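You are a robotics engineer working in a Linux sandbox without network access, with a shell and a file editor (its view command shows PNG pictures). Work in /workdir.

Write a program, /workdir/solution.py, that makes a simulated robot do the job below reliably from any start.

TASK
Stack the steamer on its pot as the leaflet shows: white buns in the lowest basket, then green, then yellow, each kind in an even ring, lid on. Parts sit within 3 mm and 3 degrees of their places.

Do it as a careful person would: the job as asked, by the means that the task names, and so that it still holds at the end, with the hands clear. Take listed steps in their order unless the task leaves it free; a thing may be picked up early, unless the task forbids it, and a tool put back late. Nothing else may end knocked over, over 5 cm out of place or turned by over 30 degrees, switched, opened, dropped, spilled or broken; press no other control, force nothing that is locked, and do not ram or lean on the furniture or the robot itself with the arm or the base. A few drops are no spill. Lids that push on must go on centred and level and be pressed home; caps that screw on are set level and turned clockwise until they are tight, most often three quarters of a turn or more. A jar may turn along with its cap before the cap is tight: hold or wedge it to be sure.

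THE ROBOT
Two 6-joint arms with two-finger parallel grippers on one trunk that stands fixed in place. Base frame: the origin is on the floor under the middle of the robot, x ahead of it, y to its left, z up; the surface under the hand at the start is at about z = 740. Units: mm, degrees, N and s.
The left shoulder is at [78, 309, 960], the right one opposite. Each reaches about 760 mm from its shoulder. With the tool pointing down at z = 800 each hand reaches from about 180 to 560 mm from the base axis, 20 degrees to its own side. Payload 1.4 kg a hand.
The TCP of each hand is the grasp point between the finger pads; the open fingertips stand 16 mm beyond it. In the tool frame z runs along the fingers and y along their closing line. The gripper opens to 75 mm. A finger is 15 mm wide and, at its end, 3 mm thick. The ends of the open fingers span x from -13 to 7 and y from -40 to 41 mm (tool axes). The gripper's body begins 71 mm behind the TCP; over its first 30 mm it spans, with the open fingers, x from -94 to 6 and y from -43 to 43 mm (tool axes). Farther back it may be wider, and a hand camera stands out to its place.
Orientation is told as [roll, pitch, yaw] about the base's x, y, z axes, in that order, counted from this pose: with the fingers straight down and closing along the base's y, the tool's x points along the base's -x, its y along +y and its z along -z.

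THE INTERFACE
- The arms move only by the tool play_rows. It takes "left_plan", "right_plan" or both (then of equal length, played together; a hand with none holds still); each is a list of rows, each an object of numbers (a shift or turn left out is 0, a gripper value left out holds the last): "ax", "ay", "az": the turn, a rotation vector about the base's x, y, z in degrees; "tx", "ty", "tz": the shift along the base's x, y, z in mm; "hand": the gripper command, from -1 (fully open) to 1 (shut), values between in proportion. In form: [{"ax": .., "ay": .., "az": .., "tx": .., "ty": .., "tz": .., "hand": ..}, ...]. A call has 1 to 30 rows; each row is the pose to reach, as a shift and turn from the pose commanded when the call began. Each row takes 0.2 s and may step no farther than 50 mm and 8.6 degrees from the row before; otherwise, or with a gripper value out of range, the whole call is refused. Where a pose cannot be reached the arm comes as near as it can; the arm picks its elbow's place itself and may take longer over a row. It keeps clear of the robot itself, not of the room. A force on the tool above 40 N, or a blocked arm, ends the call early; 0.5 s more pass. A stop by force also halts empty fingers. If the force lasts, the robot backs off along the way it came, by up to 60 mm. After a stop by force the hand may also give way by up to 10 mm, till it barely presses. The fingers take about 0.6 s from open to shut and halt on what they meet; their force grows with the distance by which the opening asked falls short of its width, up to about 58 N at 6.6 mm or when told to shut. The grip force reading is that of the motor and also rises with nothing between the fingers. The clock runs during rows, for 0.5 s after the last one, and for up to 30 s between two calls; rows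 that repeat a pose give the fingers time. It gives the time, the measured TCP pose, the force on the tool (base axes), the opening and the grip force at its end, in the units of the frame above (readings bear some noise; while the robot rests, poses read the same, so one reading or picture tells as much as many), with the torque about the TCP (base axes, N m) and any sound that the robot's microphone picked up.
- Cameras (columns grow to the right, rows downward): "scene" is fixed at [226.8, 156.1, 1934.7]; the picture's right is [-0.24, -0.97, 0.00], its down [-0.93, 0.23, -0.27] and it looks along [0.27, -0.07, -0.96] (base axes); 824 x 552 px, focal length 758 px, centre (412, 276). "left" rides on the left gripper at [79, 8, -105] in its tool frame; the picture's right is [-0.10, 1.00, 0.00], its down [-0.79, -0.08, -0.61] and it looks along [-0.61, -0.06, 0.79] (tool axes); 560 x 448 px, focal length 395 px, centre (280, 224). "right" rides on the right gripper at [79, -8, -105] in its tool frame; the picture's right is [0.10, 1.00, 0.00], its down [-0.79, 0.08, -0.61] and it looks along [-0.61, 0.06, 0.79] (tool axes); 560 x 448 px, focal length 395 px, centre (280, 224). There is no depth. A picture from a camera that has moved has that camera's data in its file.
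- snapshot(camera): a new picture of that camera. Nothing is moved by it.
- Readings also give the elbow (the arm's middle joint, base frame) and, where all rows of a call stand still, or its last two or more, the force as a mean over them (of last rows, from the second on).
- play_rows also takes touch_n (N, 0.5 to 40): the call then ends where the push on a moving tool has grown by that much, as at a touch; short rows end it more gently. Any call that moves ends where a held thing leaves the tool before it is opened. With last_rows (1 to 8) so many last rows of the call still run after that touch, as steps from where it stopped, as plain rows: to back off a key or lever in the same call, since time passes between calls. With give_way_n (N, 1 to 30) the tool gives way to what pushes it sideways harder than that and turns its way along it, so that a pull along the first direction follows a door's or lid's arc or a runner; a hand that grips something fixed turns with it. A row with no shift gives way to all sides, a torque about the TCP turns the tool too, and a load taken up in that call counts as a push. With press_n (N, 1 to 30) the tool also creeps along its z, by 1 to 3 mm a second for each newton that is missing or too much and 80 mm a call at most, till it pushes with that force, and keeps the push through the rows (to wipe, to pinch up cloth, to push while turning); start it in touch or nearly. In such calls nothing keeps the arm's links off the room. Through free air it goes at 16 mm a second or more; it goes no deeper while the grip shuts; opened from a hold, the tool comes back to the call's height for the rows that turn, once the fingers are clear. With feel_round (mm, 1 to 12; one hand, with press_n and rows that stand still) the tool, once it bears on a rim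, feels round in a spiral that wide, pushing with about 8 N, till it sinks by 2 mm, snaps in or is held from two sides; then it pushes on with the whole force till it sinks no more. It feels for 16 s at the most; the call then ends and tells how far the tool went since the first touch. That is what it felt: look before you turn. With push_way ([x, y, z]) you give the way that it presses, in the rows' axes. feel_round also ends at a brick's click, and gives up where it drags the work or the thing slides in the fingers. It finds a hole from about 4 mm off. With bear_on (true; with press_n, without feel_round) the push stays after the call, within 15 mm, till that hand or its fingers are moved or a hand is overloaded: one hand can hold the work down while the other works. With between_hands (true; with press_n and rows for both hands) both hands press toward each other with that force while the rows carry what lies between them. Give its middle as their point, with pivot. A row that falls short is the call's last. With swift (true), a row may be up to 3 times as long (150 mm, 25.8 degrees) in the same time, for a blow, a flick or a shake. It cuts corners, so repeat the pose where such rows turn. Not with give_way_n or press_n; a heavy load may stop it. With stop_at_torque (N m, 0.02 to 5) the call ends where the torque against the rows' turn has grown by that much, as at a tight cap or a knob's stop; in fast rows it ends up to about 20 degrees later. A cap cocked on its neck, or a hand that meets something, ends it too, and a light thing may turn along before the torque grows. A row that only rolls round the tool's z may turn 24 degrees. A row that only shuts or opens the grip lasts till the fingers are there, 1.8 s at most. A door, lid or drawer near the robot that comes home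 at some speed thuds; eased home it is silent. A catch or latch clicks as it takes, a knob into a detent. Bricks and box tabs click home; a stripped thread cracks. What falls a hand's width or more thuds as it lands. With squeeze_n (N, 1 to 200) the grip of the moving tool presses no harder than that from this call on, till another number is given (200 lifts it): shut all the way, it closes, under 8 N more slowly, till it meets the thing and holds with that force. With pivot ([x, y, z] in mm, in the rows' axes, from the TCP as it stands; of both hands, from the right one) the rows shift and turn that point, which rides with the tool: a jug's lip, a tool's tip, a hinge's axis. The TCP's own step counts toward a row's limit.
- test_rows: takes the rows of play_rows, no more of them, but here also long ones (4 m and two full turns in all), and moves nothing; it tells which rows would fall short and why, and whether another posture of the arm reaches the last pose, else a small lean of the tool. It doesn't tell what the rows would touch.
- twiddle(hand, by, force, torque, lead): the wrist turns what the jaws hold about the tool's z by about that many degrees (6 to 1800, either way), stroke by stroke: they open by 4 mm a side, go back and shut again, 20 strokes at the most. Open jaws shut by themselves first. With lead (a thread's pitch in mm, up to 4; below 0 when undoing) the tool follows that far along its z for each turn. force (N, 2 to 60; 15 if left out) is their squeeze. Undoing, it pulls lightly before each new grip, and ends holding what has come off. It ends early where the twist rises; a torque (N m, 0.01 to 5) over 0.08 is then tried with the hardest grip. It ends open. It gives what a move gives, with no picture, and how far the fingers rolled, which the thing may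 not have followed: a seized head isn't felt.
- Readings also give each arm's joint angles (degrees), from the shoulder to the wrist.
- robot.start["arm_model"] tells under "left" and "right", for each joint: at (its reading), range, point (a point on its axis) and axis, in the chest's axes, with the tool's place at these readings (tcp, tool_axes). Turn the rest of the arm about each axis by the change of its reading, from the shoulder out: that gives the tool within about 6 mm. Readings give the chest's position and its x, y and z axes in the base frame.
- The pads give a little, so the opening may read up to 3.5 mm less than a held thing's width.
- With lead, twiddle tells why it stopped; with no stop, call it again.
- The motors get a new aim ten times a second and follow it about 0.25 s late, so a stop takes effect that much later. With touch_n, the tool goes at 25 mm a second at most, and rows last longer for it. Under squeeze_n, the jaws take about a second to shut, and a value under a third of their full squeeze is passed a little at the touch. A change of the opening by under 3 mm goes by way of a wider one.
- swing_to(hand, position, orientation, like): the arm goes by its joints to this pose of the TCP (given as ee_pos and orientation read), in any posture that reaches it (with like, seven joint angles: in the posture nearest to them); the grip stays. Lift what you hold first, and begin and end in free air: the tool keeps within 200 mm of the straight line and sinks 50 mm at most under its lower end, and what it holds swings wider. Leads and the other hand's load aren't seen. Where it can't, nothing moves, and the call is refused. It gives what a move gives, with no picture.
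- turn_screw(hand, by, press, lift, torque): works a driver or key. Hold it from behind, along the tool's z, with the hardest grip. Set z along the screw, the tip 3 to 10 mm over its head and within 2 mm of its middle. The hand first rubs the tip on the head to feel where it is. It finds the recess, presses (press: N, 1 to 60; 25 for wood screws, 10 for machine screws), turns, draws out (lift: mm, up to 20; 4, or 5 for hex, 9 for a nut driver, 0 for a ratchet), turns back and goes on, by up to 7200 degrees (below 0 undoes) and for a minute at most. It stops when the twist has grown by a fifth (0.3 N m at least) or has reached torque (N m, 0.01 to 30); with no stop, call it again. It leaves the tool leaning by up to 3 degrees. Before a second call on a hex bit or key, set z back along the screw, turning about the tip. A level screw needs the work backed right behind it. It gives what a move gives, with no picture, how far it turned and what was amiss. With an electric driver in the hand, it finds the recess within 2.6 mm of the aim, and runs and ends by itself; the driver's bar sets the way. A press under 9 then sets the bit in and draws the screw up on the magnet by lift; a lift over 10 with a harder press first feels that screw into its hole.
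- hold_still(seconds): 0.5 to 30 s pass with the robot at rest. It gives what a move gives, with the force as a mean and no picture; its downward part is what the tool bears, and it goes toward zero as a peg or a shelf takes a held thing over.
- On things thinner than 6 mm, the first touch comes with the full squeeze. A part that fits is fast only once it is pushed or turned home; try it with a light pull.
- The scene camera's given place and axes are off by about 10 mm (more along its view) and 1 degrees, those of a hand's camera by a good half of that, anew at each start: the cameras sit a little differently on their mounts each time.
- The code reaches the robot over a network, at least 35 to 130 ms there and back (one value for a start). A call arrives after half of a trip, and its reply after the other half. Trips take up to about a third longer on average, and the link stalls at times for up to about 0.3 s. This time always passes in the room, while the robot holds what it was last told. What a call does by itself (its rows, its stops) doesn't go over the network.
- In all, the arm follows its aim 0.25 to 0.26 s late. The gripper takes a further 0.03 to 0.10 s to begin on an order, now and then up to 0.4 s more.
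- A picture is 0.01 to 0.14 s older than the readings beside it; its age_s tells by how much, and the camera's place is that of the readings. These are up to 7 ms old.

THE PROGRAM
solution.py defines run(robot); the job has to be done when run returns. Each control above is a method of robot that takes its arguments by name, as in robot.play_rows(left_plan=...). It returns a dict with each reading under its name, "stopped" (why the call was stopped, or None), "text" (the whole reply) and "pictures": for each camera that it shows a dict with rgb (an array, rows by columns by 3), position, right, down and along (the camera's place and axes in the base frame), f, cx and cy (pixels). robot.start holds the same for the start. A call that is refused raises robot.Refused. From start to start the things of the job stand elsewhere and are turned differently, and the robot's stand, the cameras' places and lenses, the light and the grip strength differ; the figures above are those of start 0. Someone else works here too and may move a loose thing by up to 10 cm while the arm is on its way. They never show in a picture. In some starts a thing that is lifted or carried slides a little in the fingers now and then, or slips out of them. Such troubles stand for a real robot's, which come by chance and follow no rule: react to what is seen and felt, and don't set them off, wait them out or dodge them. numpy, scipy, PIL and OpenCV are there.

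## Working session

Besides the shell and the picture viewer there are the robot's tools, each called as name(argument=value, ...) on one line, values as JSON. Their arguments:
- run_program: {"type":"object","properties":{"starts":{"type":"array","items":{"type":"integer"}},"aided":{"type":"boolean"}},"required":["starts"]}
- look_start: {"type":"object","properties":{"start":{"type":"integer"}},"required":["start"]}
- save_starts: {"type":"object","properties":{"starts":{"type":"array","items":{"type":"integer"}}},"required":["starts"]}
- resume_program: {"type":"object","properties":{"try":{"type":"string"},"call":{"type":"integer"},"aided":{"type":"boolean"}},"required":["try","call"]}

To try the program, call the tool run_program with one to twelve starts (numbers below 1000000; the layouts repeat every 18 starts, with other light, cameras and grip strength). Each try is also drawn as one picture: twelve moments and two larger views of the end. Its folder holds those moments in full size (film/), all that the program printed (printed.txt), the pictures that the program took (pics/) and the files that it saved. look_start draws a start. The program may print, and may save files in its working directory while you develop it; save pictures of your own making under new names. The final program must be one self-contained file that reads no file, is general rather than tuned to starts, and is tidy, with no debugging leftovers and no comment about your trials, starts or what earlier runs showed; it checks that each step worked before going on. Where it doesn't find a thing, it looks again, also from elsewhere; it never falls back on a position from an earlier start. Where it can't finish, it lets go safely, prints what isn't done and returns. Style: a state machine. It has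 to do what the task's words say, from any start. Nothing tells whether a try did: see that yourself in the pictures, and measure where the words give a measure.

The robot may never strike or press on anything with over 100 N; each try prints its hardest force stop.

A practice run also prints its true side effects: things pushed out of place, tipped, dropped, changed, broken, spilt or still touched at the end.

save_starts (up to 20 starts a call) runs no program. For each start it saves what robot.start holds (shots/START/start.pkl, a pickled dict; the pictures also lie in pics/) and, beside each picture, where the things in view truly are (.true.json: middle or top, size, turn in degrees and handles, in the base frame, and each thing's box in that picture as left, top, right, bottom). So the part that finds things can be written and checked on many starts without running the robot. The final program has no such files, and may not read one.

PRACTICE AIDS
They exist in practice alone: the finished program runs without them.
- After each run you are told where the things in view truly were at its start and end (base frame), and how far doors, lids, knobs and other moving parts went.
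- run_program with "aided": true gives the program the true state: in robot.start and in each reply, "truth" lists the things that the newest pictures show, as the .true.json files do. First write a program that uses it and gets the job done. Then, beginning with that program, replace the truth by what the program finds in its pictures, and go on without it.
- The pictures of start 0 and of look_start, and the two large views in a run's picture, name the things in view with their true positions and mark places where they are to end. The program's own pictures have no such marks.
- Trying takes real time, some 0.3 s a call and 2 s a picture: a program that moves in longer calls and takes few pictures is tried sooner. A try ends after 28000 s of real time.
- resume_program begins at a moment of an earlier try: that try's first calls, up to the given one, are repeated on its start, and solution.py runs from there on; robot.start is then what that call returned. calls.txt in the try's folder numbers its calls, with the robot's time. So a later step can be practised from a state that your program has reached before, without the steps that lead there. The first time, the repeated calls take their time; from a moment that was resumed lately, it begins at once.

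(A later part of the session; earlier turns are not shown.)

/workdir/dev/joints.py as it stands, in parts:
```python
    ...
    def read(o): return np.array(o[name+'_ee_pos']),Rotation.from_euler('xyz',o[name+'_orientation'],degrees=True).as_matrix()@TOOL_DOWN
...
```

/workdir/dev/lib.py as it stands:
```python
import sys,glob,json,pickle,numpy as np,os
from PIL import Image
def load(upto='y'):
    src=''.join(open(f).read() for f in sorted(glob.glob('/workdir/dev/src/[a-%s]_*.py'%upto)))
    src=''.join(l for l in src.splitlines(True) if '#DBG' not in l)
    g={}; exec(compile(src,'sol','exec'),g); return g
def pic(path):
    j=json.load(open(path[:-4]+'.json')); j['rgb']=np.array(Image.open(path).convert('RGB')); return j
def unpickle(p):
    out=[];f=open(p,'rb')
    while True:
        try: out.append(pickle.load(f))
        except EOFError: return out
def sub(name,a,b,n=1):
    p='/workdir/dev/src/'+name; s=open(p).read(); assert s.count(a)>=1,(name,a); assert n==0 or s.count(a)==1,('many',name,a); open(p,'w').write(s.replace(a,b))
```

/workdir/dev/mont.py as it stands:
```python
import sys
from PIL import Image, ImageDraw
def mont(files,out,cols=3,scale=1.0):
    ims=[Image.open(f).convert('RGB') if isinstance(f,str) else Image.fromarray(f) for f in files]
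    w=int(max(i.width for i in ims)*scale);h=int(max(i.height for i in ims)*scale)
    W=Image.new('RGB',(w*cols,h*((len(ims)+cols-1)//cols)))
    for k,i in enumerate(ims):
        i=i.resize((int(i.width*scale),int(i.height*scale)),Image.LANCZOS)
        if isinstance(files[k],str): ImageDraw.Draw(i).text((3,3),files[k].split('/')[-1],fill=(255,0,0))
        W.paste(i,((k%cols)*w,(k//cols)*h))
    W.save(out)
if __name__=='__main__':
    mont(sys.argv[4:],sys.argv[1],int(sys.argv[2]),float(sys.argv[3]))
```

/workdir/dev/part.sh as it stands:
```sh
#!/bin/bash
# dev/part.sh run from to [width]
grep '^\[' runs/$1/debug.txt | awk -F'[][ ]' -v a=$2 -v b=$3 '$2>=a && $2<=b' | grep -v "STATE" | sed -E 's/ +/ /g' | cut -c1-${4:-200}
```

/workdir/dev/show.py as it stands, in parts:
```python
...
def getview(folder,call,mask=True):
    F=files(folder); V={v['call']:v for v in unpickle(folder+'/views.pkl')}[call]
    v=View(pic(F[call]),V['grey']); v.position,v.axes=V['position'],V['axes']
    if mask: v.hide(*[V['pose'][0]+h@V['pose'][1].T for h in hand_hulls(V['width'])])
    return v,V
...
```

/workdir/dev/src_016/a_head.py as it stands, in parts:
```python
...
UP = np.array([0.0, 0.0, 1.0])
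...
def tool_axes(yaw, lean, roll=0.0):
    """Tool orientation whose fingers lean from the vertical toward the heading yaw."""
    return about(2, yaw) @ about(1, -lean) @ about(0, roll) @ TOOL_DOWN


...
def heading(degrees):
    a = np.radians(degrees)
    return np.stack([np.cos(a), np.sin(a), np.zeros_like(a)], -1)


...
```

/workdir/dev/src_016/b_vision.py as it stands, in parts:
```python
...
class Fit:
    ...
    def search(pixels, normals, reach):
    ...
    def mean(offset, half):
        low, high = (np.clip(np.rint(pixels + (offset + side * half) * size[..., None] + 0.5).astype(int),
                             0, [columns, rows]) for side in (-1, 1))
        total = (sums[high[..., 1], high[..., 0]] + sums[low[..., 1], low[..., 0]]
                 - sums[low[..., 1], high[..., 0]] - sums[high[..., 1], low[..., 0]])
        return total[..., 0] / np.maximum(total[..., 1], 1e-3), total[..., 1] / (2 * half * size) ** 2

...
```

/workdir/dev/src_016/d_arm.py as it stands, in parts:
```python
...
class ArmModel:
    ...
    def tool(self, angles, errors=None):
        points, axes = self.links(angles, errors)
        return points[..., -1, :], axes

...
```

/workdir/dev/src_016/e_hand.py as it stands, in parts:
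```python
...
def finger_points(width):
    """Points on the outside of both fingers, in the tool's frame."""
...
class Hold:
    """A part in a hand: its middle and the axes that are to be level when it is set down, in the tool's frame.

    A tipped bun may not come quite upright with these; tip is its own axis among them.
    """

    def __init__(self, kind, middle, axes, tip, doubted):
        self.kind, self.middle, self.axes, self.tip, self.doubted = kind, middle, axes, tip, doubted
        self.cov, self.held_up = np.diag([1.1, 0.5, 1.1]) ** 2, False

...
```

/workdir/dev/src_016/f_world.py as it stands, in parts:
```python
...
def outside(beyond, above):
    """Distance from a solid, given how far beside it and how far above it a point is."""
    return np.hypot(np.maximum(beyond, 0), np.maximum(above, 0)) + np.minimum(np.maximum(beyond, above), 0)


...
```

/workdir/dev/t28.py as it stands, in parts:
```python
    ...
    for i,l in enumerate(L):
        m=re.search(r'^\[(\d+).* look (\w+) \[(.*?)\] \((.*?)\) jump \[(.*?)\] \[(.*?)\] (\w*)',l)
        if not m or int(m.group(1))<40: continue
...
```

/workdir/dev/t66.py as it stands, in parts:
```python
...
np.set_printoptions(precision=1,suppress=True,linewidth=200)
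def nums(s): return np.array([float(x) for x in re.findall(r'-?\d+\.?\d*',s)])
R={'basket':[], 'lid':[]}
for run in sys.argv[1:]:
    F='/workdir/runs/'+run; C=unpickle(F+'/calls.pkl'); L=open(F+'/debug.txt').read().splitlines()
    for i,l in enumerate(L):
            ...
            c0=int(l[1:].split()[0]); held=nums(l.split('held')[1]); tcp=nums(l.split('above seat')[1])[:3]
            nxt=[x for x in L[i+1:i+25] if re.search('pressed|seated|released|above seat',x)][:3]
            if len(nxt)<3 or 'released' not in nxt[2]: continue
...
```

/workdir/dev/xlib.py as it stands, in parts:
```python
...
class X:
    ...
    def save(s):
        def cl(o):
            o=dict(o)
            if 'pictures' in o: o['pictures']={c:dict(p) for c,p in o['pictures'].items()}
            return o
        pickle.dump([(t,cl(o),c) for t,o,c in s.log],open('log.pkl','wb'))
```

```bash
cd /workdir/dev; cat > t67.py <<'EOF'
from show import *
import re
np.set_printoptions(precision=2,suppress=True,linewidth=200)
def nums(s): return np.array([float(x) for x in re.findall(r'-?\d+\.?\d*',s)])
rows=[]
for run in sys.argv[1:]:
    F='/workdir/runs/'+run; VV=unpickle(F+'/views.pkl'); L=open(F+'/debug.txt').read().splitlines()
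    for i,l in enumerate(L):
        if ' CHOSEN' in l: chosen=l; hold=None
        if re.search('  hold (white|green|yellow)',l): hold=l
        if ' set down ' in l: sd=l
        if ' released ' in l and 'basket' not in chosen and 'lid' not in chosen and 'STATE check_buns' in ''.join(L[i:i+4]):
            call=int(l[1:].split()[0]); kind=chosen.split('CHOSEN')[1].split()[1]
            src=nums(chosen.split(kind)[1])[:3]; goal=nums(chosen.split('goal')[1])[:3]
            held=nums(sd.split('held')[1]); rel=nums(l.split('held')[1]); tool=nums(re.search(r'\((.*?)\)',sd).group(1))
            err=nums(sd.split('] [')[1])[:3]
            nxt=[V for V in VV if V['call']>call]; prev=[V for V in VV if V['call']<call][-1]
            if len(nxt)<2: continue
            T=[t for t in nxt[1]['things'] if t[0]==kind]
            if not T or not hold: continue
            t=min(T,key=lambda t:np.linalg.norm(t[1]-held)); top=[t for t in nxt[1]['things'] if t[4]][0]
            ck=[x for x in L[i:i+12] if 'CHECK' in x]
            if not ck: continue
            M=np.array([heading(tool[0]),np.cross(UP,heading(tool[0])),UP]); d=M@(t[1]-held); hn=nums(hold.split('hold')[1])
            if np.hypot(*d[:2])>8: print('big',run,call,d); continue
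            rows.append(('wgy'.index(kind[0]),np.linalg.norm(src-goal)<8,*tool,*d,*(M@err),*(M@(rel-held)),*(hn[3:6]-hn[:3]),hn[6],int(run[-2:]),call))
R=np.array(rows); np.save('/tmp/R.npy',R)
def st(n,m):
    r=R[m]; e=r[:,5:7]+r[:,8:10]-[0.5,0]
    if len(r): print('%-22s n %3d bun-held'%(n,len(r)),r[:,5:8].mean(0),r[:,5:8].std(0),'settle',r[:,8:11].mean(0),r[:,8:11].std(0),'total',e.mean(0),e.std(0),'>1.8: %.2f'%(np.hypot(*e.T)>1.8).mean())
b=R[:,0]<2; lean=R[:,3]
st('all',lean<99); st('again',R[:,1]>0)
for lo,hi in((-40,12),(12,32),(32,42),(42,70)):
    st('bun %d..%d'%(lo,hi),b&(lean>=lo)&(lean<hi)); st('yel %d..%d'%(lo,hi),~b&(lean>=lo)&(lean<hi))
for s in np.unique(R[:,-2]): st('start %d'%s,R[:,-2]==s)
EOF
python3 t67.py $(for s in 54 55 57 59 60 61 62 65 66 67 69 70; do echo 016_start$s; done) | cut -c1-220
```

```text
all                    n 221 bun-held [ 0.36 -0.04 -0.78] [1.06 0.7  0.51] settle [ 0.05  0.04 -0.14] [0.31 0.29 0.51] total [-0.09  0.01] [1.11 0.76] >1.8: 0.13
again                  n  54 bun-held [ 0.12 -0.29 -0.74] [0.71 0.67 0.53] settle [-0.02  0.04 -0.21] [0.32 0.28 0.52] total [-0.41 -0.25] [0.68 0.69] >1.8: 0.07
bun -40..12            n  64 bun-held [ 0.45 -0.19 -0.93] [0.7  0.64 0.58] settle [ 0.01  0.01 -0.04] [0.33 0.28 0.59] total [-0.04 -0.18] [0.78 0.74] >1.8: 0.06
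yel -40..12            n   5 bun-held [ 0.1   0.27 -0.93] [0.41 0.22 0.29] settle [-0.23 -0.    0.  ] [0.12 0.25 0.33] total [-0.63  0.27] [0.36 0.39] >1.8: 0.00
bun 12..32             n  11 bun-held [ 0.74  0.1  -0.82] [0.8  0.45 0.31] settle [ 0.1   0.02 -0.24] [0.3  0.29 0.26] total [0.34 0.11] [0.98 0.51] >1.8: 0.09
yel 12..32             n  22 bun-held [ 0.17 -0.08 -0.73] [0.94 0.95 0.49] settle [ 0.04  0.09 -0.18] [0.27 0.22 0.51] total [-0.29  0.01] [1.03 0.96] >1.8: 0.27
bun 32..42             n  49 bun-held [ 0.86  0.05 -0.71] [0.8  0.74 0.43] settle [ 0.11  0.03 -0.2 ] [0.35 0.29 0.42] total [0.47 0.08] [0.87 0.77] >1.8: 0.10
yel 32..42             n   9 bun-held [ 0.14 -0.23 -0.81] [0.73 0.56 0.54] settle [ 0.03  0.13 -0.04] [0.3  0.19 0.53] total [-0.33 -0.1 ] [0.89 0.62] >1.8: 0.00
bun 42..70             n  30 bun-held [ 0.24 -0.12 -0.75] [1.3  0.68 0.48] settle [ 0.13  0.12 -0.18] [0.21 0.33 0.5 ] total [-0.12 -0.  ] [1.36 0.68] >1.8: 0.17
yel 42..70             n  31 bun-held [-0.42  0.23 -0.62] [1.48 0.63 0.5 ] settle [-0.    0.02 -0.18] [0.27 0.33 0.51] total [-0.92  0.25] [1.39 0.77] >1.8: 0.26
start 54               n  21 bun-held [ 0.44 -0.27 -0.93] [1.54 0.56 0.5 ] settle [-0.02  0.04  0.01] [0.24 0.27 0.53] total [-0.08 -0.23] [1.46 0.63] >1.8: 0.10
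start 55               n  18 bun-held [ 0.43 -0.02 -0.83] [0.67 0.79 0.54] settle [ 0.13  0.09 -0.09] [0.32 0.24 0.56] total [0.06 0.07] [0.68 0.87] >1.8: 0.00
start 57               n  17 bun-held [ 0.6  -0.31 -0.62] [0.73 0.59 0.54] settle [-0.01  0.03 -0.29] [0.38 0.25 0.52] total [ 0.09 -0.27] [1.01 0.61] >1.8: 0.12
start 59               n  20 bun-held [ 0.74  0.03 -0.74] [1.03 0.9  0.4 ] settle [ 0.1   0.09 -0.21] [0.28 0.23 0.41] total [0.34 0.12] [1.14 0.96] >1.8: 0.25
start 60               n  14 bun-held [ 0.32 -0.01 -0.61] [0.58 0.44 0.34] settle [ 0.07  0.03 -0.31] [0.23 0.34 0.34] total [-0.11  0.02] [0.55 0.61] >1.8: 0.00
start 61               n  20 bun-held [ 0.25 -0.62 -0.74] [1.1  0.61 0.56] settle [ 0.09  0.06 -0.2 ] [0.3  0.23 0.55] total [-0.16 -0.55] [1.12 0.66] >1.8: 0.20
start 62               n  17 bun-held [ 0.31 -0.1  -0.89] [0.84 0.52 0.41] settle [ 0.03  0.01 -0.03] [0.3  0.31 0.38] total [-0.16 -0.09] [0.96 0.55] >1.8: 0.06
start 65               n  17 bun-held [ 0.4   0.38 -0.85] [0.95 0.7  0.45] settle [ 0.08 -0.06 -0.03] [0.29 0.29 0.44] total [-0.02  0.32] [1.05 0.63] >1.8: 0.12
start 66               n  16 bun-held [ 0.22  0.03 -1.  ] [1.22 0.43 0.58] settle [0.03 0.04 0.1 ] [0.26 0.38 0.55] total [-0.25  0.07] [1.33 0.45] >1.8: 0.06
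start 67               n  18 bun-held [ 0.44  0.16 -0.74] [1.07 0.49 0.69] settle [ 0.03  0.11 -0.13] [0.3  0.36 0.7 ] total [-0.02  0.28] [1.15 0.73] >1.8: 0.17
start 69               n  22 bun-held [-0.08  0.38 -0.69] [0.99 0.64 0.37] settle [ 0.05  0.02 -0.28] [0.41 0.32 0.38] total [-0.54  0.4 ] [0.95 0.73] >1.8: 0.23
start 70               n  21 bun-held [ 0.27 -0.06 -0.76] [1.16 0.81 0.47] settle [ 0.02  0.03 -0.15] [0.29 0.24 0.45] total [-0.21 -0.02] [1.24 0.85] >1.8: 0.19
```

```bash
cd /workdir; for a in "59 486 499" "67 172 187" "55 84 98"; do set -- $a; echo == $1; dev/part.sh 016_start$1 $2 $3 210 | grep -v "truth\|hold \|yaw" | sed -E 's/^\[([0-9]+) [^]]*\]/\1/' | head -16; done
```

```text
== 59
486 slide [-0. -0.1 40.1] [ 0. 0. -0.] err [-2.4 1. -5.3] lag [2.7 0.6 4.6]
489 look right [308. -33. 800.] (66 0 -0) jump [0. 0. 0.] [0. 0. 0.] 
490 slide [ -0.7 -0.8 -22.3] [-0.1 -0.1 0.3] err [-0.3 1. -0.3] lag [-0.5 -0.3 -1.8]
491 slide [ 0.3 -0.9 -11.8] [-0.4 0.1 -0.1] err [-2.6 -1.2 -1.1] lag [ 2.2 1.1 -0.6]
492 slide [ 2.6 1.5 -6.8] [ 0.6 -0.6 -0.1] err [1.5 2.5 1. ] lag [ 0.7 -1.6 -1.7]
493 slide [-1. -1.9 -0.8] [-0.3 0.4 -0. ] err [ 0.4 0.7 -0.2] lag [ 0.8 -1.5 -1.3]
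494 slide [-0.3 -0.5 0.1] [-0.2 0.3 -0. ] err [-0.1 -0.1 -0.3] lag [ 1. -1.2 -1. ]
494 set down [306.9 -34.4 757.7] (66 0 -0) w 32.1 12.2 F [-0.7, -1.5, 0.0] lag [ 1. -1.2 -1. ] [-0.1 -0.1 -0.3] ('held', [307.7, -32.5, 753.7])
495 released [304.8 -34.4 758.9] (66 -0 -0) w 40.3 0.1 F [-1.1, -0.9, 0.7] lag [ 3.1 -1.2 -2.1] ('held', [305.6, -32.5, 754.8])
496 slide [ 2.2 -0.2 11. ] [ 0.3 -0.4 -0.1] err [ 1.2 -0.7 -5. ] lag [ 1.9 -0.6 3. ]
497 slide [-1.1 0.2 33.2] [ 0. -0.2 0.1] err [-0.9 -2.5 -0.3] lag [2.7 2. 3.4]
498 CHOSEN left green [307.7 -32.5 753. ] tool (-54 40 0) goal [492.9 -9.9 878.6] None
== 67
172 slide [-0. 0.9 40. ] [ 0. -0. 0.] err [ 1.2 -1. 0.8] lag [-0.7 1. -2.9]
174 look left [429. 263. 893.] (-51 -16 7) jump [ 1.1 -0.3 0. ] [ 0.1 -0.4 0. ] bwg
175 slide [ -1.7 2.3 -25.6] [0.4 0.2 0.2] err [ 0.4 -0.7 3.3] lag [ 0. 2.6 -2.8]
176 slide [ -0.7 0.7 -21.9] [ 0.3 0.7 -0.1] err [-1. 0.1 -1.1] lag [ 1.1 2.5 -1.6]
177 slide [ 1. -0.1 -6.9] [-0.4 -0.3 -0. ] err [1.4 0.5 3.5] lag [-0.3 2. -5.2]
178 slide [-1. -0.4 -2.5] [-0.1 0.1 -0.1] err [1.4 0.3 3.4] lag [-1.4 1.8 -7.6]
179 slide [-1.1 -0.2 -2.4] [ 0. 0.3 -0. ] err [1. 0.5 2.6] lag [-2.1 1.4 -9.3]
180 slide [-0.8 -0.4 -1.9] [ 0. 0.4 -0. ] err [0.9 0.1 2.5] lag [ -2.7 1.4 -11. ]
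181 slide [-0.6 -0.1 -1.8] [0.1 0.2 0. ] err [ 1.2 -0.2 2.4] lag [ -3.7 1.6 -12.7]
181 set down [429.1 265.2 843. ] (-51 -16 7) w 31.8 12.3 F [-0.7, -0.4, 5.3] lag [ -3.7 1.6 -12.7] [ 1.3 -0.2 2.3] ('held', [428.8, 268.1, 835.3])
182 released [429.2 265. 844.8] (-51 -16 7) w 39.7 0.0 F [-0.3, -0.5, 0.6] lag [ -3.9 1.9 -14.6] ('held', [429.0, 267.8, 837.2])
183 slide [-0.1 0.3 10.1] [ 0. 0.1 -0.1] err [ -1. 0.1 -10. ] lag [-2.8 1.9 -4.5]
184 slide [ 1.3 0.1 51.2] [-0. -0.3 -0. ] err [-3.4 2. -7. ] lag [ 0.8 -0.3 2.9]
187 surprise basket [458.6 245.6 862. ] [ 0.7 -2.9 0.1] 29 [0.008 0.002 1. ]
187 moved basket [458.6 245.6 862. ] [459.2 242.7 862.1]
187 look left [442. 226. 945.] (-60 -8 12) jump [-0.2 1.6 0.2] [ 0.1 -0.2 0.3] bgyw
== 55
85 look left [354. 216. 894.] (-27 -16 -7) jump [-0.3 -0.9 -0.3] [-0. 0.2 -0.1] bwwg
86 slide [ 0.4 1. -25.7] [-0.1 -0. -0.1] err [ 0.4 -1.2 0.7] lag [-0.6 1.5 -1.3]
87 slide [ -0.4 1. -19.3] [0. 0.1 0. ] err [ 1.2 -0.9 0.2] lag [-1.8 2.4 -1.6]
88 slide [-1.2 0.8 -8.3] [-0. 0. 0.] err [0.2 0.4 2.5] lag [-2. 2. -4.1]
89 slide [-0.1 -0.3 -1.7] [-0. 0. 0.] err [0.1 0.1 2.3] lag [-2. 2. -5.6]
90 slide [-0.1 -0.1 -1.6] [0. 0.1 0. ] err [0.2 0.1 2.1] lag [-2.2 1.9 -7. ]
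91 slide [-0.1 -0.1 -1.4] [0. 0.1 0. ] err [0.2 0.1 2. ] lag [-2.3 1.8 -8.3]
92 slide [-0.1 -0.1 -1.4] [0. 0.1 0. ] err [-0. 0.1 1.9] lag [-2.2 1.6 -9.6]
93 slide [ 0. -0.1 -1.3] [0. 0.1 0. ] err [-0. 0.1 1.8] lag [ -2.2 1.5 -10.8]
94 slide [ 0. -0.1 -1.2] [0. 0.1 0. ] err [-0.1 0.2 1.7] lag [ -2.1 1.3 -12. ]
94 set down [354.4 217.6 843.8] (-27 -16 -7) w 32.1 13.6 F [-1.8, 1.2, 5.6] lag [ -2.1 1.3 -12. ] [-0.1 0.2 1.7] ('held', [349.9, 217.7, 834.4])
95 released [354.5 217. 845.8] (-27 -16 -7) w 39.8 0.0 F [-0.4, 0.7, 1.0] lag [ -2.2 1.9 -14. ] ('held', [350.0, 217.1, 836.4])
96 slide [-0.1 0.7 10. ] [-0. -0. 0.1] err [ 0.2 -0.4 -10.3] lag [-2.4 2.4 -3.6]
97 slide [-0.3 0.9 51.5] [-0. 0.1 0.1] err [-3.3 2.2 -7.1] lag [1. 0.3 3.7]
```

```bash
cd /workdir; dev/part.sh 016_start59 462 486 190 | grep -v "truth\|hold \|yaw" | sed -E 's/^\[([0-9]+) [^]]*\]/\1/' | head -26; cd dev; cat > t68.py <<'EOF'
from lib import *
import re
def nums(s): return np.array([float(x) for x in re.findall(r'-?\d+\.?\d*',s)])
for run in sys.argv[1:]:
    L=open('/workdir/runs/'+run+'/debug.txt').read().splitlines()
    for i,l in enumerate(L):
        if 'set-down yaw' in l: clear=nums(l.split('clear')[1])[0]
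        if ' set down ' in l:
            lag=nums(l.split('lag')[1]); rel=[x for x in L[i+1:i+3] if 'released' in x]
            up=nums(rel[0].split('released')[1])[:3]-nums(l.split('set down')[1])[:3] if rel else np.zeros(3)
            if lag[2]<-8.5 or (lag[8]>800 and np.linalg.norm(up)>2.2): print(run[-2:],l.split()[0][1:],re.search(r'\((.*?)\)',l).group(0),'clear',clear,'lag',lag[:3],'err',lag[3:6],'held',lag[6:],'on opening',up.round(1))
EOF
python3 t68.py $(for s in 54 55 57 59 60 61 62 65 66 67 69 70; do echo 016_start$s; done) | sed -E 's/ +/ /g' | cut -c1-170 | head -50
```

```text
462 gripped [305.9 -30.5 761.2] (-54 15 7) w 31.6 11.7 F [-1.2, -0.4, -0.3] lag [-0.3 1.2 -2. ] ('held', [309.1, -31.9, 753.3])
463 slide [ 0.2 0.2 40. ] [-0. -0. 0.] err [-1.9 2.3 -5.5] lag [ 1.7 -1.1 3.4]
465 look left [493. 66. 936.] (-99 14 7) jump [-0.7 -0.8 0.4] [-0. 0. -0.2] by
466 slide [ 0.5 -0.5 -22.3] [-0.6 -0.2 0.1] err [-0.4 -0.7 0. ] lag [0.5 0.3 3.2]
467 slide [ 0.3 0.7 -18.5] [ 0.3 -0.1 0.1] err [-0.5 -0.8 2.4] lag [0.9 1.2 0.9]
468 slide [ 0.4 0.8 -10.3] [0.3 0.1 0.1] err [-0.1 -0.1 4.1] lag [ 0.9 1.3 -3.1]
469 slide [ 0. 0.1 -2.8] [0. 0.2 0. ] err [-0.2 0.1 1.8] lag [ 1.1 1.2 -3.7]
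470 slide [ 0.1 -0.1 -1.3] [0. 0.2 0. ] err [ 0.3 -0.1 -0.5] lag [ 0.8 1.3 -2.7]
470 set down [494.1 65.7 887.4] (-99 15 7) w 31.6 11.7 F [-3.2, 1.8, -0.8] lag [ 0.8 1.3 -2.7] [ 0.2 -0.1 -0.5] ('held', [495.6, 63.1, 879.1])
471 released [494.2 65.8 887.4] (-99 15 7) w 39.7 0.0 F [-1.8, 1.1, 0.2] lag [ 0.7 1.2 -2.7] ('held', [495.7, 63.2, 879.1])
472 slide [-0.1 -0.1 12. ] [-0. 0. -0.] err [-0.2 0.3 -3.7] lag [0.9 0.9 1. ]
473 slide [ 0.2 -0.1 44.7] [-0. -0.1 0. ] err [ 0.7 -0. 4.1] lag [ 0.1 1. -3. ]
476 look left [ 465. 46. 1001.] (-139 -8 12) jump [0.2 0.4 0.5] [-0.1 -0.1 0.2] bygggg
476 CHECK green [[-1.2, -0.8, -0.0], [-1.4, -0.2, 0.5], [1.3, 0.7, -0.2]]
477 CHOSEN right green [ 491.7 -395.6 752.7] tool (-90 -0 0) goal [308. -32. 753.] None
480 look right [ 493. -396. 804.] (-90 0 0) jump [-1.1 -1.2 0.2] [-0.2 0.2 0. ] yg
481 slide [ -1.3 0.7 -22.2] [0.1 0.2 0. ] err [-2.5 -1.3 -0.8] lag [-0.1 1.1 -3.2]
482 slide [ 2.5 1.5 -13.3] [ 0.1 -0.1 0. ] err [-2.2 -0.4 -1.5] lag [ 2.2 1.6 -1.5]
483 slide [ 2.3 0.5 -6.4] [-0. -0.6 0. ] err [ 2.8 -1.5 2.2] lag [-0.7 3.1 -3.9]
484 slide [-2. 1. -1.6] [ 0.2 0.5 -0. ] err [ 0.1 -0.2 -0.3] lag [ 0.1 2.8 -2.9]
484 before grip [ 491.8 -395.9 759.9] (-90 0 0) w 50.1 0.1 F [-2.3, 0.4, 0.8] lag [ 0.1 2.8 -2.9] [ 0.1 -0.2 -0.3]
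485 gripped [ 491.8 -394.7 757.8] (-90 -0 -0) w 32.1 11.9 F [1.5, -1.0, -0.4] lag [ 0.2 1.6 -0.8] ('held', [491.8, -395.7, 752.7])
486 slide [-0. -0.1 40.1] [ 0. 0. -0.] err [-2.4 1. -5.3] lag [2.7 0.6 4.6]
54 332 (18 10 -7) clear 2.1 lag [ 0.7 -0.3 -1.4] err [-0.3 0.3 -0.4] held [478.3 118.1 879.1] on opening [ 1.6 -1.3 1.2]
54 406 (-84 0 7) clear 3.1 lag [ 0.8 -0.8 2.3] err [-0.1 0.1 -0.8] held [522. 175.5 878.7] on opening [0.3 0. 2.3]
54 707 (-60 45 0) clear 4.5 lag [-5.1 2.5 -9. ] err [0.3 0.3 0.9] held [510. 107.1 927.3] on opening [-0.5 0.4 -0.4]
55 94 (-27 -16 -7) clear 3.2 lag [ -2.1 1.3 -12. ] err [-0.1 0.2 1.7] held [349.9 217.7 834.4] on opening [ 0.1 -0.6 2. ]
57 341 (6 11 -7) clear 2.7 lag [ -0.5 3.8 -11.7] err [ 0.7 -0.1 1.1] held [435.8 65.8 880.5] on opening [-1.5 0.7 -3.6]
61 459 (-57 40 0) clear 4.5 lag [-2.7 0.1 -1.3] err [ 0.2 -0.3 -0.4] held [561.1 150.9 879.6] on opening [-2. 0.5 -2.2]
65 98 (-45 -10 7) clear 5.4 lag [ -1.5 0.6 -10.5] err [ 0.2 -0.2 0.8] held [433.1 213. 833.3] on opening [ 0.1 0.3 -1.4]
65 199 (-0 35 1) clear 4.4 lag [-6. 0.8 -3.5] err [ 0.6 -0.5 0.1] held [501.9 188.5 832.6] on opening [-5. 1.4 -2.2]
66 151 (51 53 0) clear 3.9 lag [0.2 0.7 0.1] err [-0.4 0.2 -0.1] held [527.8 117.7 833. ] on opening [-0.2 0.9 -2.7]
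66 683 (-3 35 0) clear 7.8 lag [ 1.3 1.1 -2.2] err [ 0.4 -0. -0.1] held [550. 81.4 926.8] on opening [ 0.1 0.1 -3.3]
67 181 (-51 -16 7) clear 3.0 lag [ -3.7 1.6 -12.7] err [ 1.3 -0.2 2.3] held [428.8 268.1 835.3] on opening [ 0.1 -0.2 1.8]
67 225 (60 40 0) clear 4.6 lag [-1.6 1.4 -1.4] err [ 0.3 0.1 -0.6] held [472.6 280.4 832.6] on opening [-1.1 0.6 -1.9]
69 696 (51 45 0) clear 3.7 lag [-1. 1.8 -2.4] err [ 0.5 0.3 -0.2] held [514.4 222.2 926. ] on opening [-1.4 0.7 -2.2]
70 870 (44 46 -3) clear 2.7 lag [ -3.4 1.1 -20.1] err [ 2.9 0.1 28.4] held [523. 119.7 954.8] on opening [0. 0. 0.]
70 895 (44 46 -2) clear 2.9 lag [ -1.1 0.1 -18.5] err [ 1.8 0.1 28.1] held [522.1 119.7 954.5] on opening [0. 0. 0.]
70 917 (45 47 -3) clear 2.7 lag [ -4.3 -1.2 -18.2] err [ 4.8 0.4 27.6] held [525.1 120.1 954.2] on opening [0. 0. 0.]
70 939 (44 47 -3) clear 2.6 lag [ -4.4 -0.2 -20.4] err [ 4.4 0.5 28.6] held [524.8 120.1 955.1] on opening [0. 0. 0.]
70 966 (44 48 -4) clear 2.5 lag [ -6.8 1. -17.8] err [ 6.7 0.5 27.6] held [527.2 120.3 954.2] on opening [0. 0. 0.]
70 992 (45 47 -3) clear 2.5 lag [ -1.5 0.2 -17.9] err [ 2.1 -0.3 28. ] held [522.6 119.5 954.7] on opening [0. 0. 0.]
70 1020 (45 48 -3) clear 2.5 lag [ -6.2 -1.3 -17.7] err [ 7.1 1.9 27.8] held [527.9 121.9 954.4] on opening [0. 0. 0.]
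70 1042 (42 47 -3) clear 2.0 lag [ -4.6 -0.8 -17.4] err [ 4.6 0.5 27.6] held [525.3 120.4 954.3] on opening [0. 0. 0.]
70 1068 (44 48 -3) clear 2.8 lag [ -9.2 -0.3 -31.8] err [ 4.5 0.2 20.1] held [524.7 120.2 946.6] on opening [0. 0. 0.]
70 1082 (42 46 0) clear 16.9 lag [ -6.7 -0.9 -10.7] err [1.9 0.4 1.3] held [485.5 288.1 759.3] on opening [-2.4 -0.6 -5.8]
70 1099 (44 47 -3) clear 2.2 lag [ -7.7 0.9 -33.7] err [ 5.1 -0.5 20.7] held [525.2 119.5 947.2] on opening [0. 0. 0.]
70 1125 (43 46 -2) clear 2.7 lag [ -1.5 1.9 -23.1] err [ 2.1 -1.4 11.5] held [522.2 118.6 938.1] on opening [0. 0. 0.]
70 1136 (42 46 -0) clear 13.2 lag [-6.5 -4.4 -9.4] err [3.1 1.2 1.6] held [486.7 288.8 759.6] on opening [-1.3 -2.4 -1.8]
70 1158 (43 45 -2) clear 2.2 lag [ -3.3 4.4 -16.2] err [ 3. -2.7 9.2] held [523.1 117.3 935.8] on opening [0. 0. 0.]
70 1185 (43 46 -2) clear 2.6 lag [ -1.8 3.2 -11.5] err [ 2.1 -1.9 9.6] held [522.3 118.2 936.2] on opening [0. 0. 0.]
70 1209 (43 46 -2) clear 2.7 lag [ -2.4 2.1 -16.7] err [ 1.5 -1.1 9.9] held [521.8 119. 936.5] on opening [0. 0. 0.]
70 1234 (43 46 -1) clear 2.7 lag [ -4.2 1.3 -17.1] err [ 2.4 -0.5 9.9] held [522.8 119.7 936.5] on opening [0. 0. 0.]
70 1259 (44 46 -2) clear 2.6 lag [ -3.2 1.6 -16.6] err [ 2.3 -0.6 9.9] held [522.8 119.6 936.5] on opening [0. 0. 0.]
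70 1291 (42 45 0) clear 2.6 lag [2.2 1. 3.6] err [-0.1 0.5 -0.4] held [520.5 120.8 926.3] on opening [ 0.6 -0.5 3.1]
70 1317 (27 35 -0) clear -0.6 lag [1.4 0.2 0.2] err [-0.5 0.3 0.4] held [523. 122.9 927. ] on opening [ 2.3 -1.2 0.4]
```

```bash
cd /workdir/dev; cat > t69.py <<'EOF'
from show import *
import re
np.set_printoptions(precision=1,suppress=True,linewidth=200)
def nums(s): return np.array([float(x) for x in re.findall(r'-?\d+\.?\d*',s)])
out=[]
for run in sys.argv[1:]:
    F='/workdir/runs/'+run; L=open(F+'/debug.txt').read().splitlines(); VV=unpickle(F+'/views.pkl')
    for i,l in enumerate(L):
        if ' set down ' in l:
            lag=nums(l.split('lag')[1]); rel=[x for x in L[i+1:i+3] if 'released' in x]
            if not rel or lag[8]<800: continue
            call=int(l[1:].split()[0]); top=[t for t in [V for V in VV if V['call']<call][-1]['things'] if t[4]][0][1]
            p=nums(l.split('set down')[1])[:3]; tool=nums(re.search(r'\((.*?)\)',l).group(1)); R=tool_axes(*tool)
            up=nums(rel[0].split('released')[1])[:3]-p
            P=finger_points(40); Q=p+P@R.T; r=np.hypot(*(Q-top)[:,:2].T); c=outside(np.maximum(64-r,r-70),Q[:,2]-top[2]); j=np.argmin(c)
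            out.append((c[j],run[-2:],call,tool,P[j],lag[2],up))
for o in sorted(out,key=lambda o:o[0])[:42]: print('%.1f'%o[0],*o[1:])
EOF
python3 t69.py $(for s in 54 55 57 59 60 61 62 65 66 67 69; do echo 016_start$s; done) | sed -E 's/ +/ /g' | cut -c1-170 | head -50
```

```text
-0.3 59 128 [21. 15. -7.] [ 6. -31.5 -21. ] -2.7 [ 0.4 0.2 -0.9]
0.1 69 339 [33. 15. -0.] [ 6. -33.9 -27. ] -3.0 [-0.6 -0.4 -0.2]
0.3 62 305 [36. 15. 0.] [ 6. -33.9 -27. ] -1.7 [-0.5 0. -0.4]
0.6 59 788 [36. 40. 0.] [-22.8 24.4 -2. ] -0.7 [0.4 0.2 0.4]
0.7 67 353 [36. 15. 0.] [ 6. 33.9 -27. ] -0.6 [-0.1 0.1 0. ]
0.7 59 760 [36. 55. -0.] [ 6. 33.9 -27. ] 2.3 [ 0.2 -0.3 0.3]
1.0 62 285 [-45. 15. -7.] [ 6. -31.5 -21. ] -0.6 [-0.4 0.1 0.2]
1.0 66 365 [48. 45. 0.] [-8. 22.6 16. ] -2.5 [-0.1 0.2 -2. ]
1.1 60 385 [15. 10. -7.] [ 6. -31.5 -21. ] -1.5 [-0.5 -0.1 -0.4]
1.2 69 638 [-0. 20. 0.] [ 6. 31.5 -21. ] -1.2 [ 1.1 -0.3 0.9]
1.3 65 273 [-36. 10. 0.] [ 6. 33.9 -27. ] -1.5 [ 0. -0.1 0. ]
1.4 59 184 [45. 56. -0.] [ 6. 44. -58.] 0.6 [-0.8 0.5 0. ]
1.4 66 291 [-30. 15. 7.] [ 6. -33.9 -27. ] -1.1 [-0.1 0.2 0.9]
1.5 57 361 [ 6. 10. -7.] [ 6. -31.5 -21. ] -0.7 [ 0.1 -0.2 -0.1]
1.6 54 332 [18. 10. -7.] [ 6. -31.5 -21. ] -1.4 [ 1.6 -1.3 1.2]
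1.7 59 470 [-99. 15. 7.] [ 6. 31.5 -21. ] -2.7 [0.1 0.1 0. ]
2.0 60 335 [-39. 10. -0.] [ 6. -33.9 -27. ] -1.4 [0.7 0.3 0. ]
2.0 69 315 [-39. 10. -0.] [ 6. 33.9 -27. ] -4.3 [-0.1 0. -0.7]
2.1 54 290 [-48. 0. 8.] [ 6. -31.5 -21. ] 2.5 [ 0.5 0. -0.1]
2.1 66 395 [48. 56. 0.] [-8. 22.6 16. ] -0.9 [ 1.1 -0.8 -1.2]
2.1 67 503 [-0. 25. 0.] [ 6. 31.5 -21. ] -0.8 [ 0.3 0. -0.5]
2.2 66 116 [ 87. -10. 7.] [ 6. 22.6 16. ] -2.9 [ 0.1 0.3 -0.5]
2.2 57 115 [-36. 10. 0.] [ 6. 33.9 -27. ] -1.7 [0.3 0.7 0.2]
2.2 69 363 [57. -0. 0.] [ 6. 31.5 -21. ] -0.8 [ 0. -0.1 0. ]
2.2 69 385 [15. 10. -7.] [ 6. -31.5 -21. ] -1.5 [ 0.1 -0.1 0.1]
2.3 69 413 [-15. 10. 7.] [ 6. 31.5 -21. ] -0.8 [-0.1 0.2 0. ]
2.4 55 150 [-105. 40. -7.] [ -8. -22.6 16. ] -1.6 [-1.4 1. -0.6]
2.4 66 344 [48. 56. 0.] [-8. 22.6 16. ] -0.3 [0.1 0.1 0. ]
2.4 61 570 [ 6. 20. 0.] [ 6. 31.5 -21. ] 3.7 [-0.8 0.1 -0.6]
2.5 57 155 [-90. 10. 7.] [ 6. 31.5 -21. ] -2.3 [ 0.4 -0.4 -0.1]
2.5 62 389 [ 81. -10. 0.] [ 6. -31.5 -21. ] -3.0 [-0.2 0.5 -0.8]
2.5 55 415 [-84. -5. 0.] [ 6. 31.5 -21. ] -2.8 [ 0. 0.1 -1.4]
2.5 54 632 [46. 45. -1.] [-22.8 24.4 -2. ] -1.0 [ 0.3 -0.3 -0.6]
2.5 57 604 [45. 45. -0.] [ 6. 38.7 -39. ] 1.5 [0.2 0. 0.2]
2.5 55 458 [-123. -10. 7.] [ 6. 29.1 -15. ] -1.8 [0.8 0.6 0. ]
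2.5 62 408 [-123. -10. 7.] [ 6. 29.1 -15. ] -1.5 [0.4 0. 0.1]
2.5 59 406 [12. 10. -7.] [ 6. -31.5 -21. ] 1.7 [0.4 0. 0.2]
2.6 61 306 [24. 10. -7.] [ 6. -31.5 -21. ] -1.1 [ 0.1 -0.2 -0.3]
2.6 54 613 [57. 55. -0.] [ 6. 41.5 -46. ] -0.5 [ 0.4 -0.1 0.2]
2.7 59 715 [-3. 20. 0.] [ 6. -31.5 -21. ] -1.7 [ 0. -0.1 -0.1]
2.7 59 736 [-3. 20. -0.] [ 6. 31.5 -21. ] 0.9 [ 0.3 -0.6 -0.8]
2.7 69 123 [36. 10. 0.] [ 6. 33.9 -27. ] -3.5 [ 0.1 -0.2 -0.8]
```

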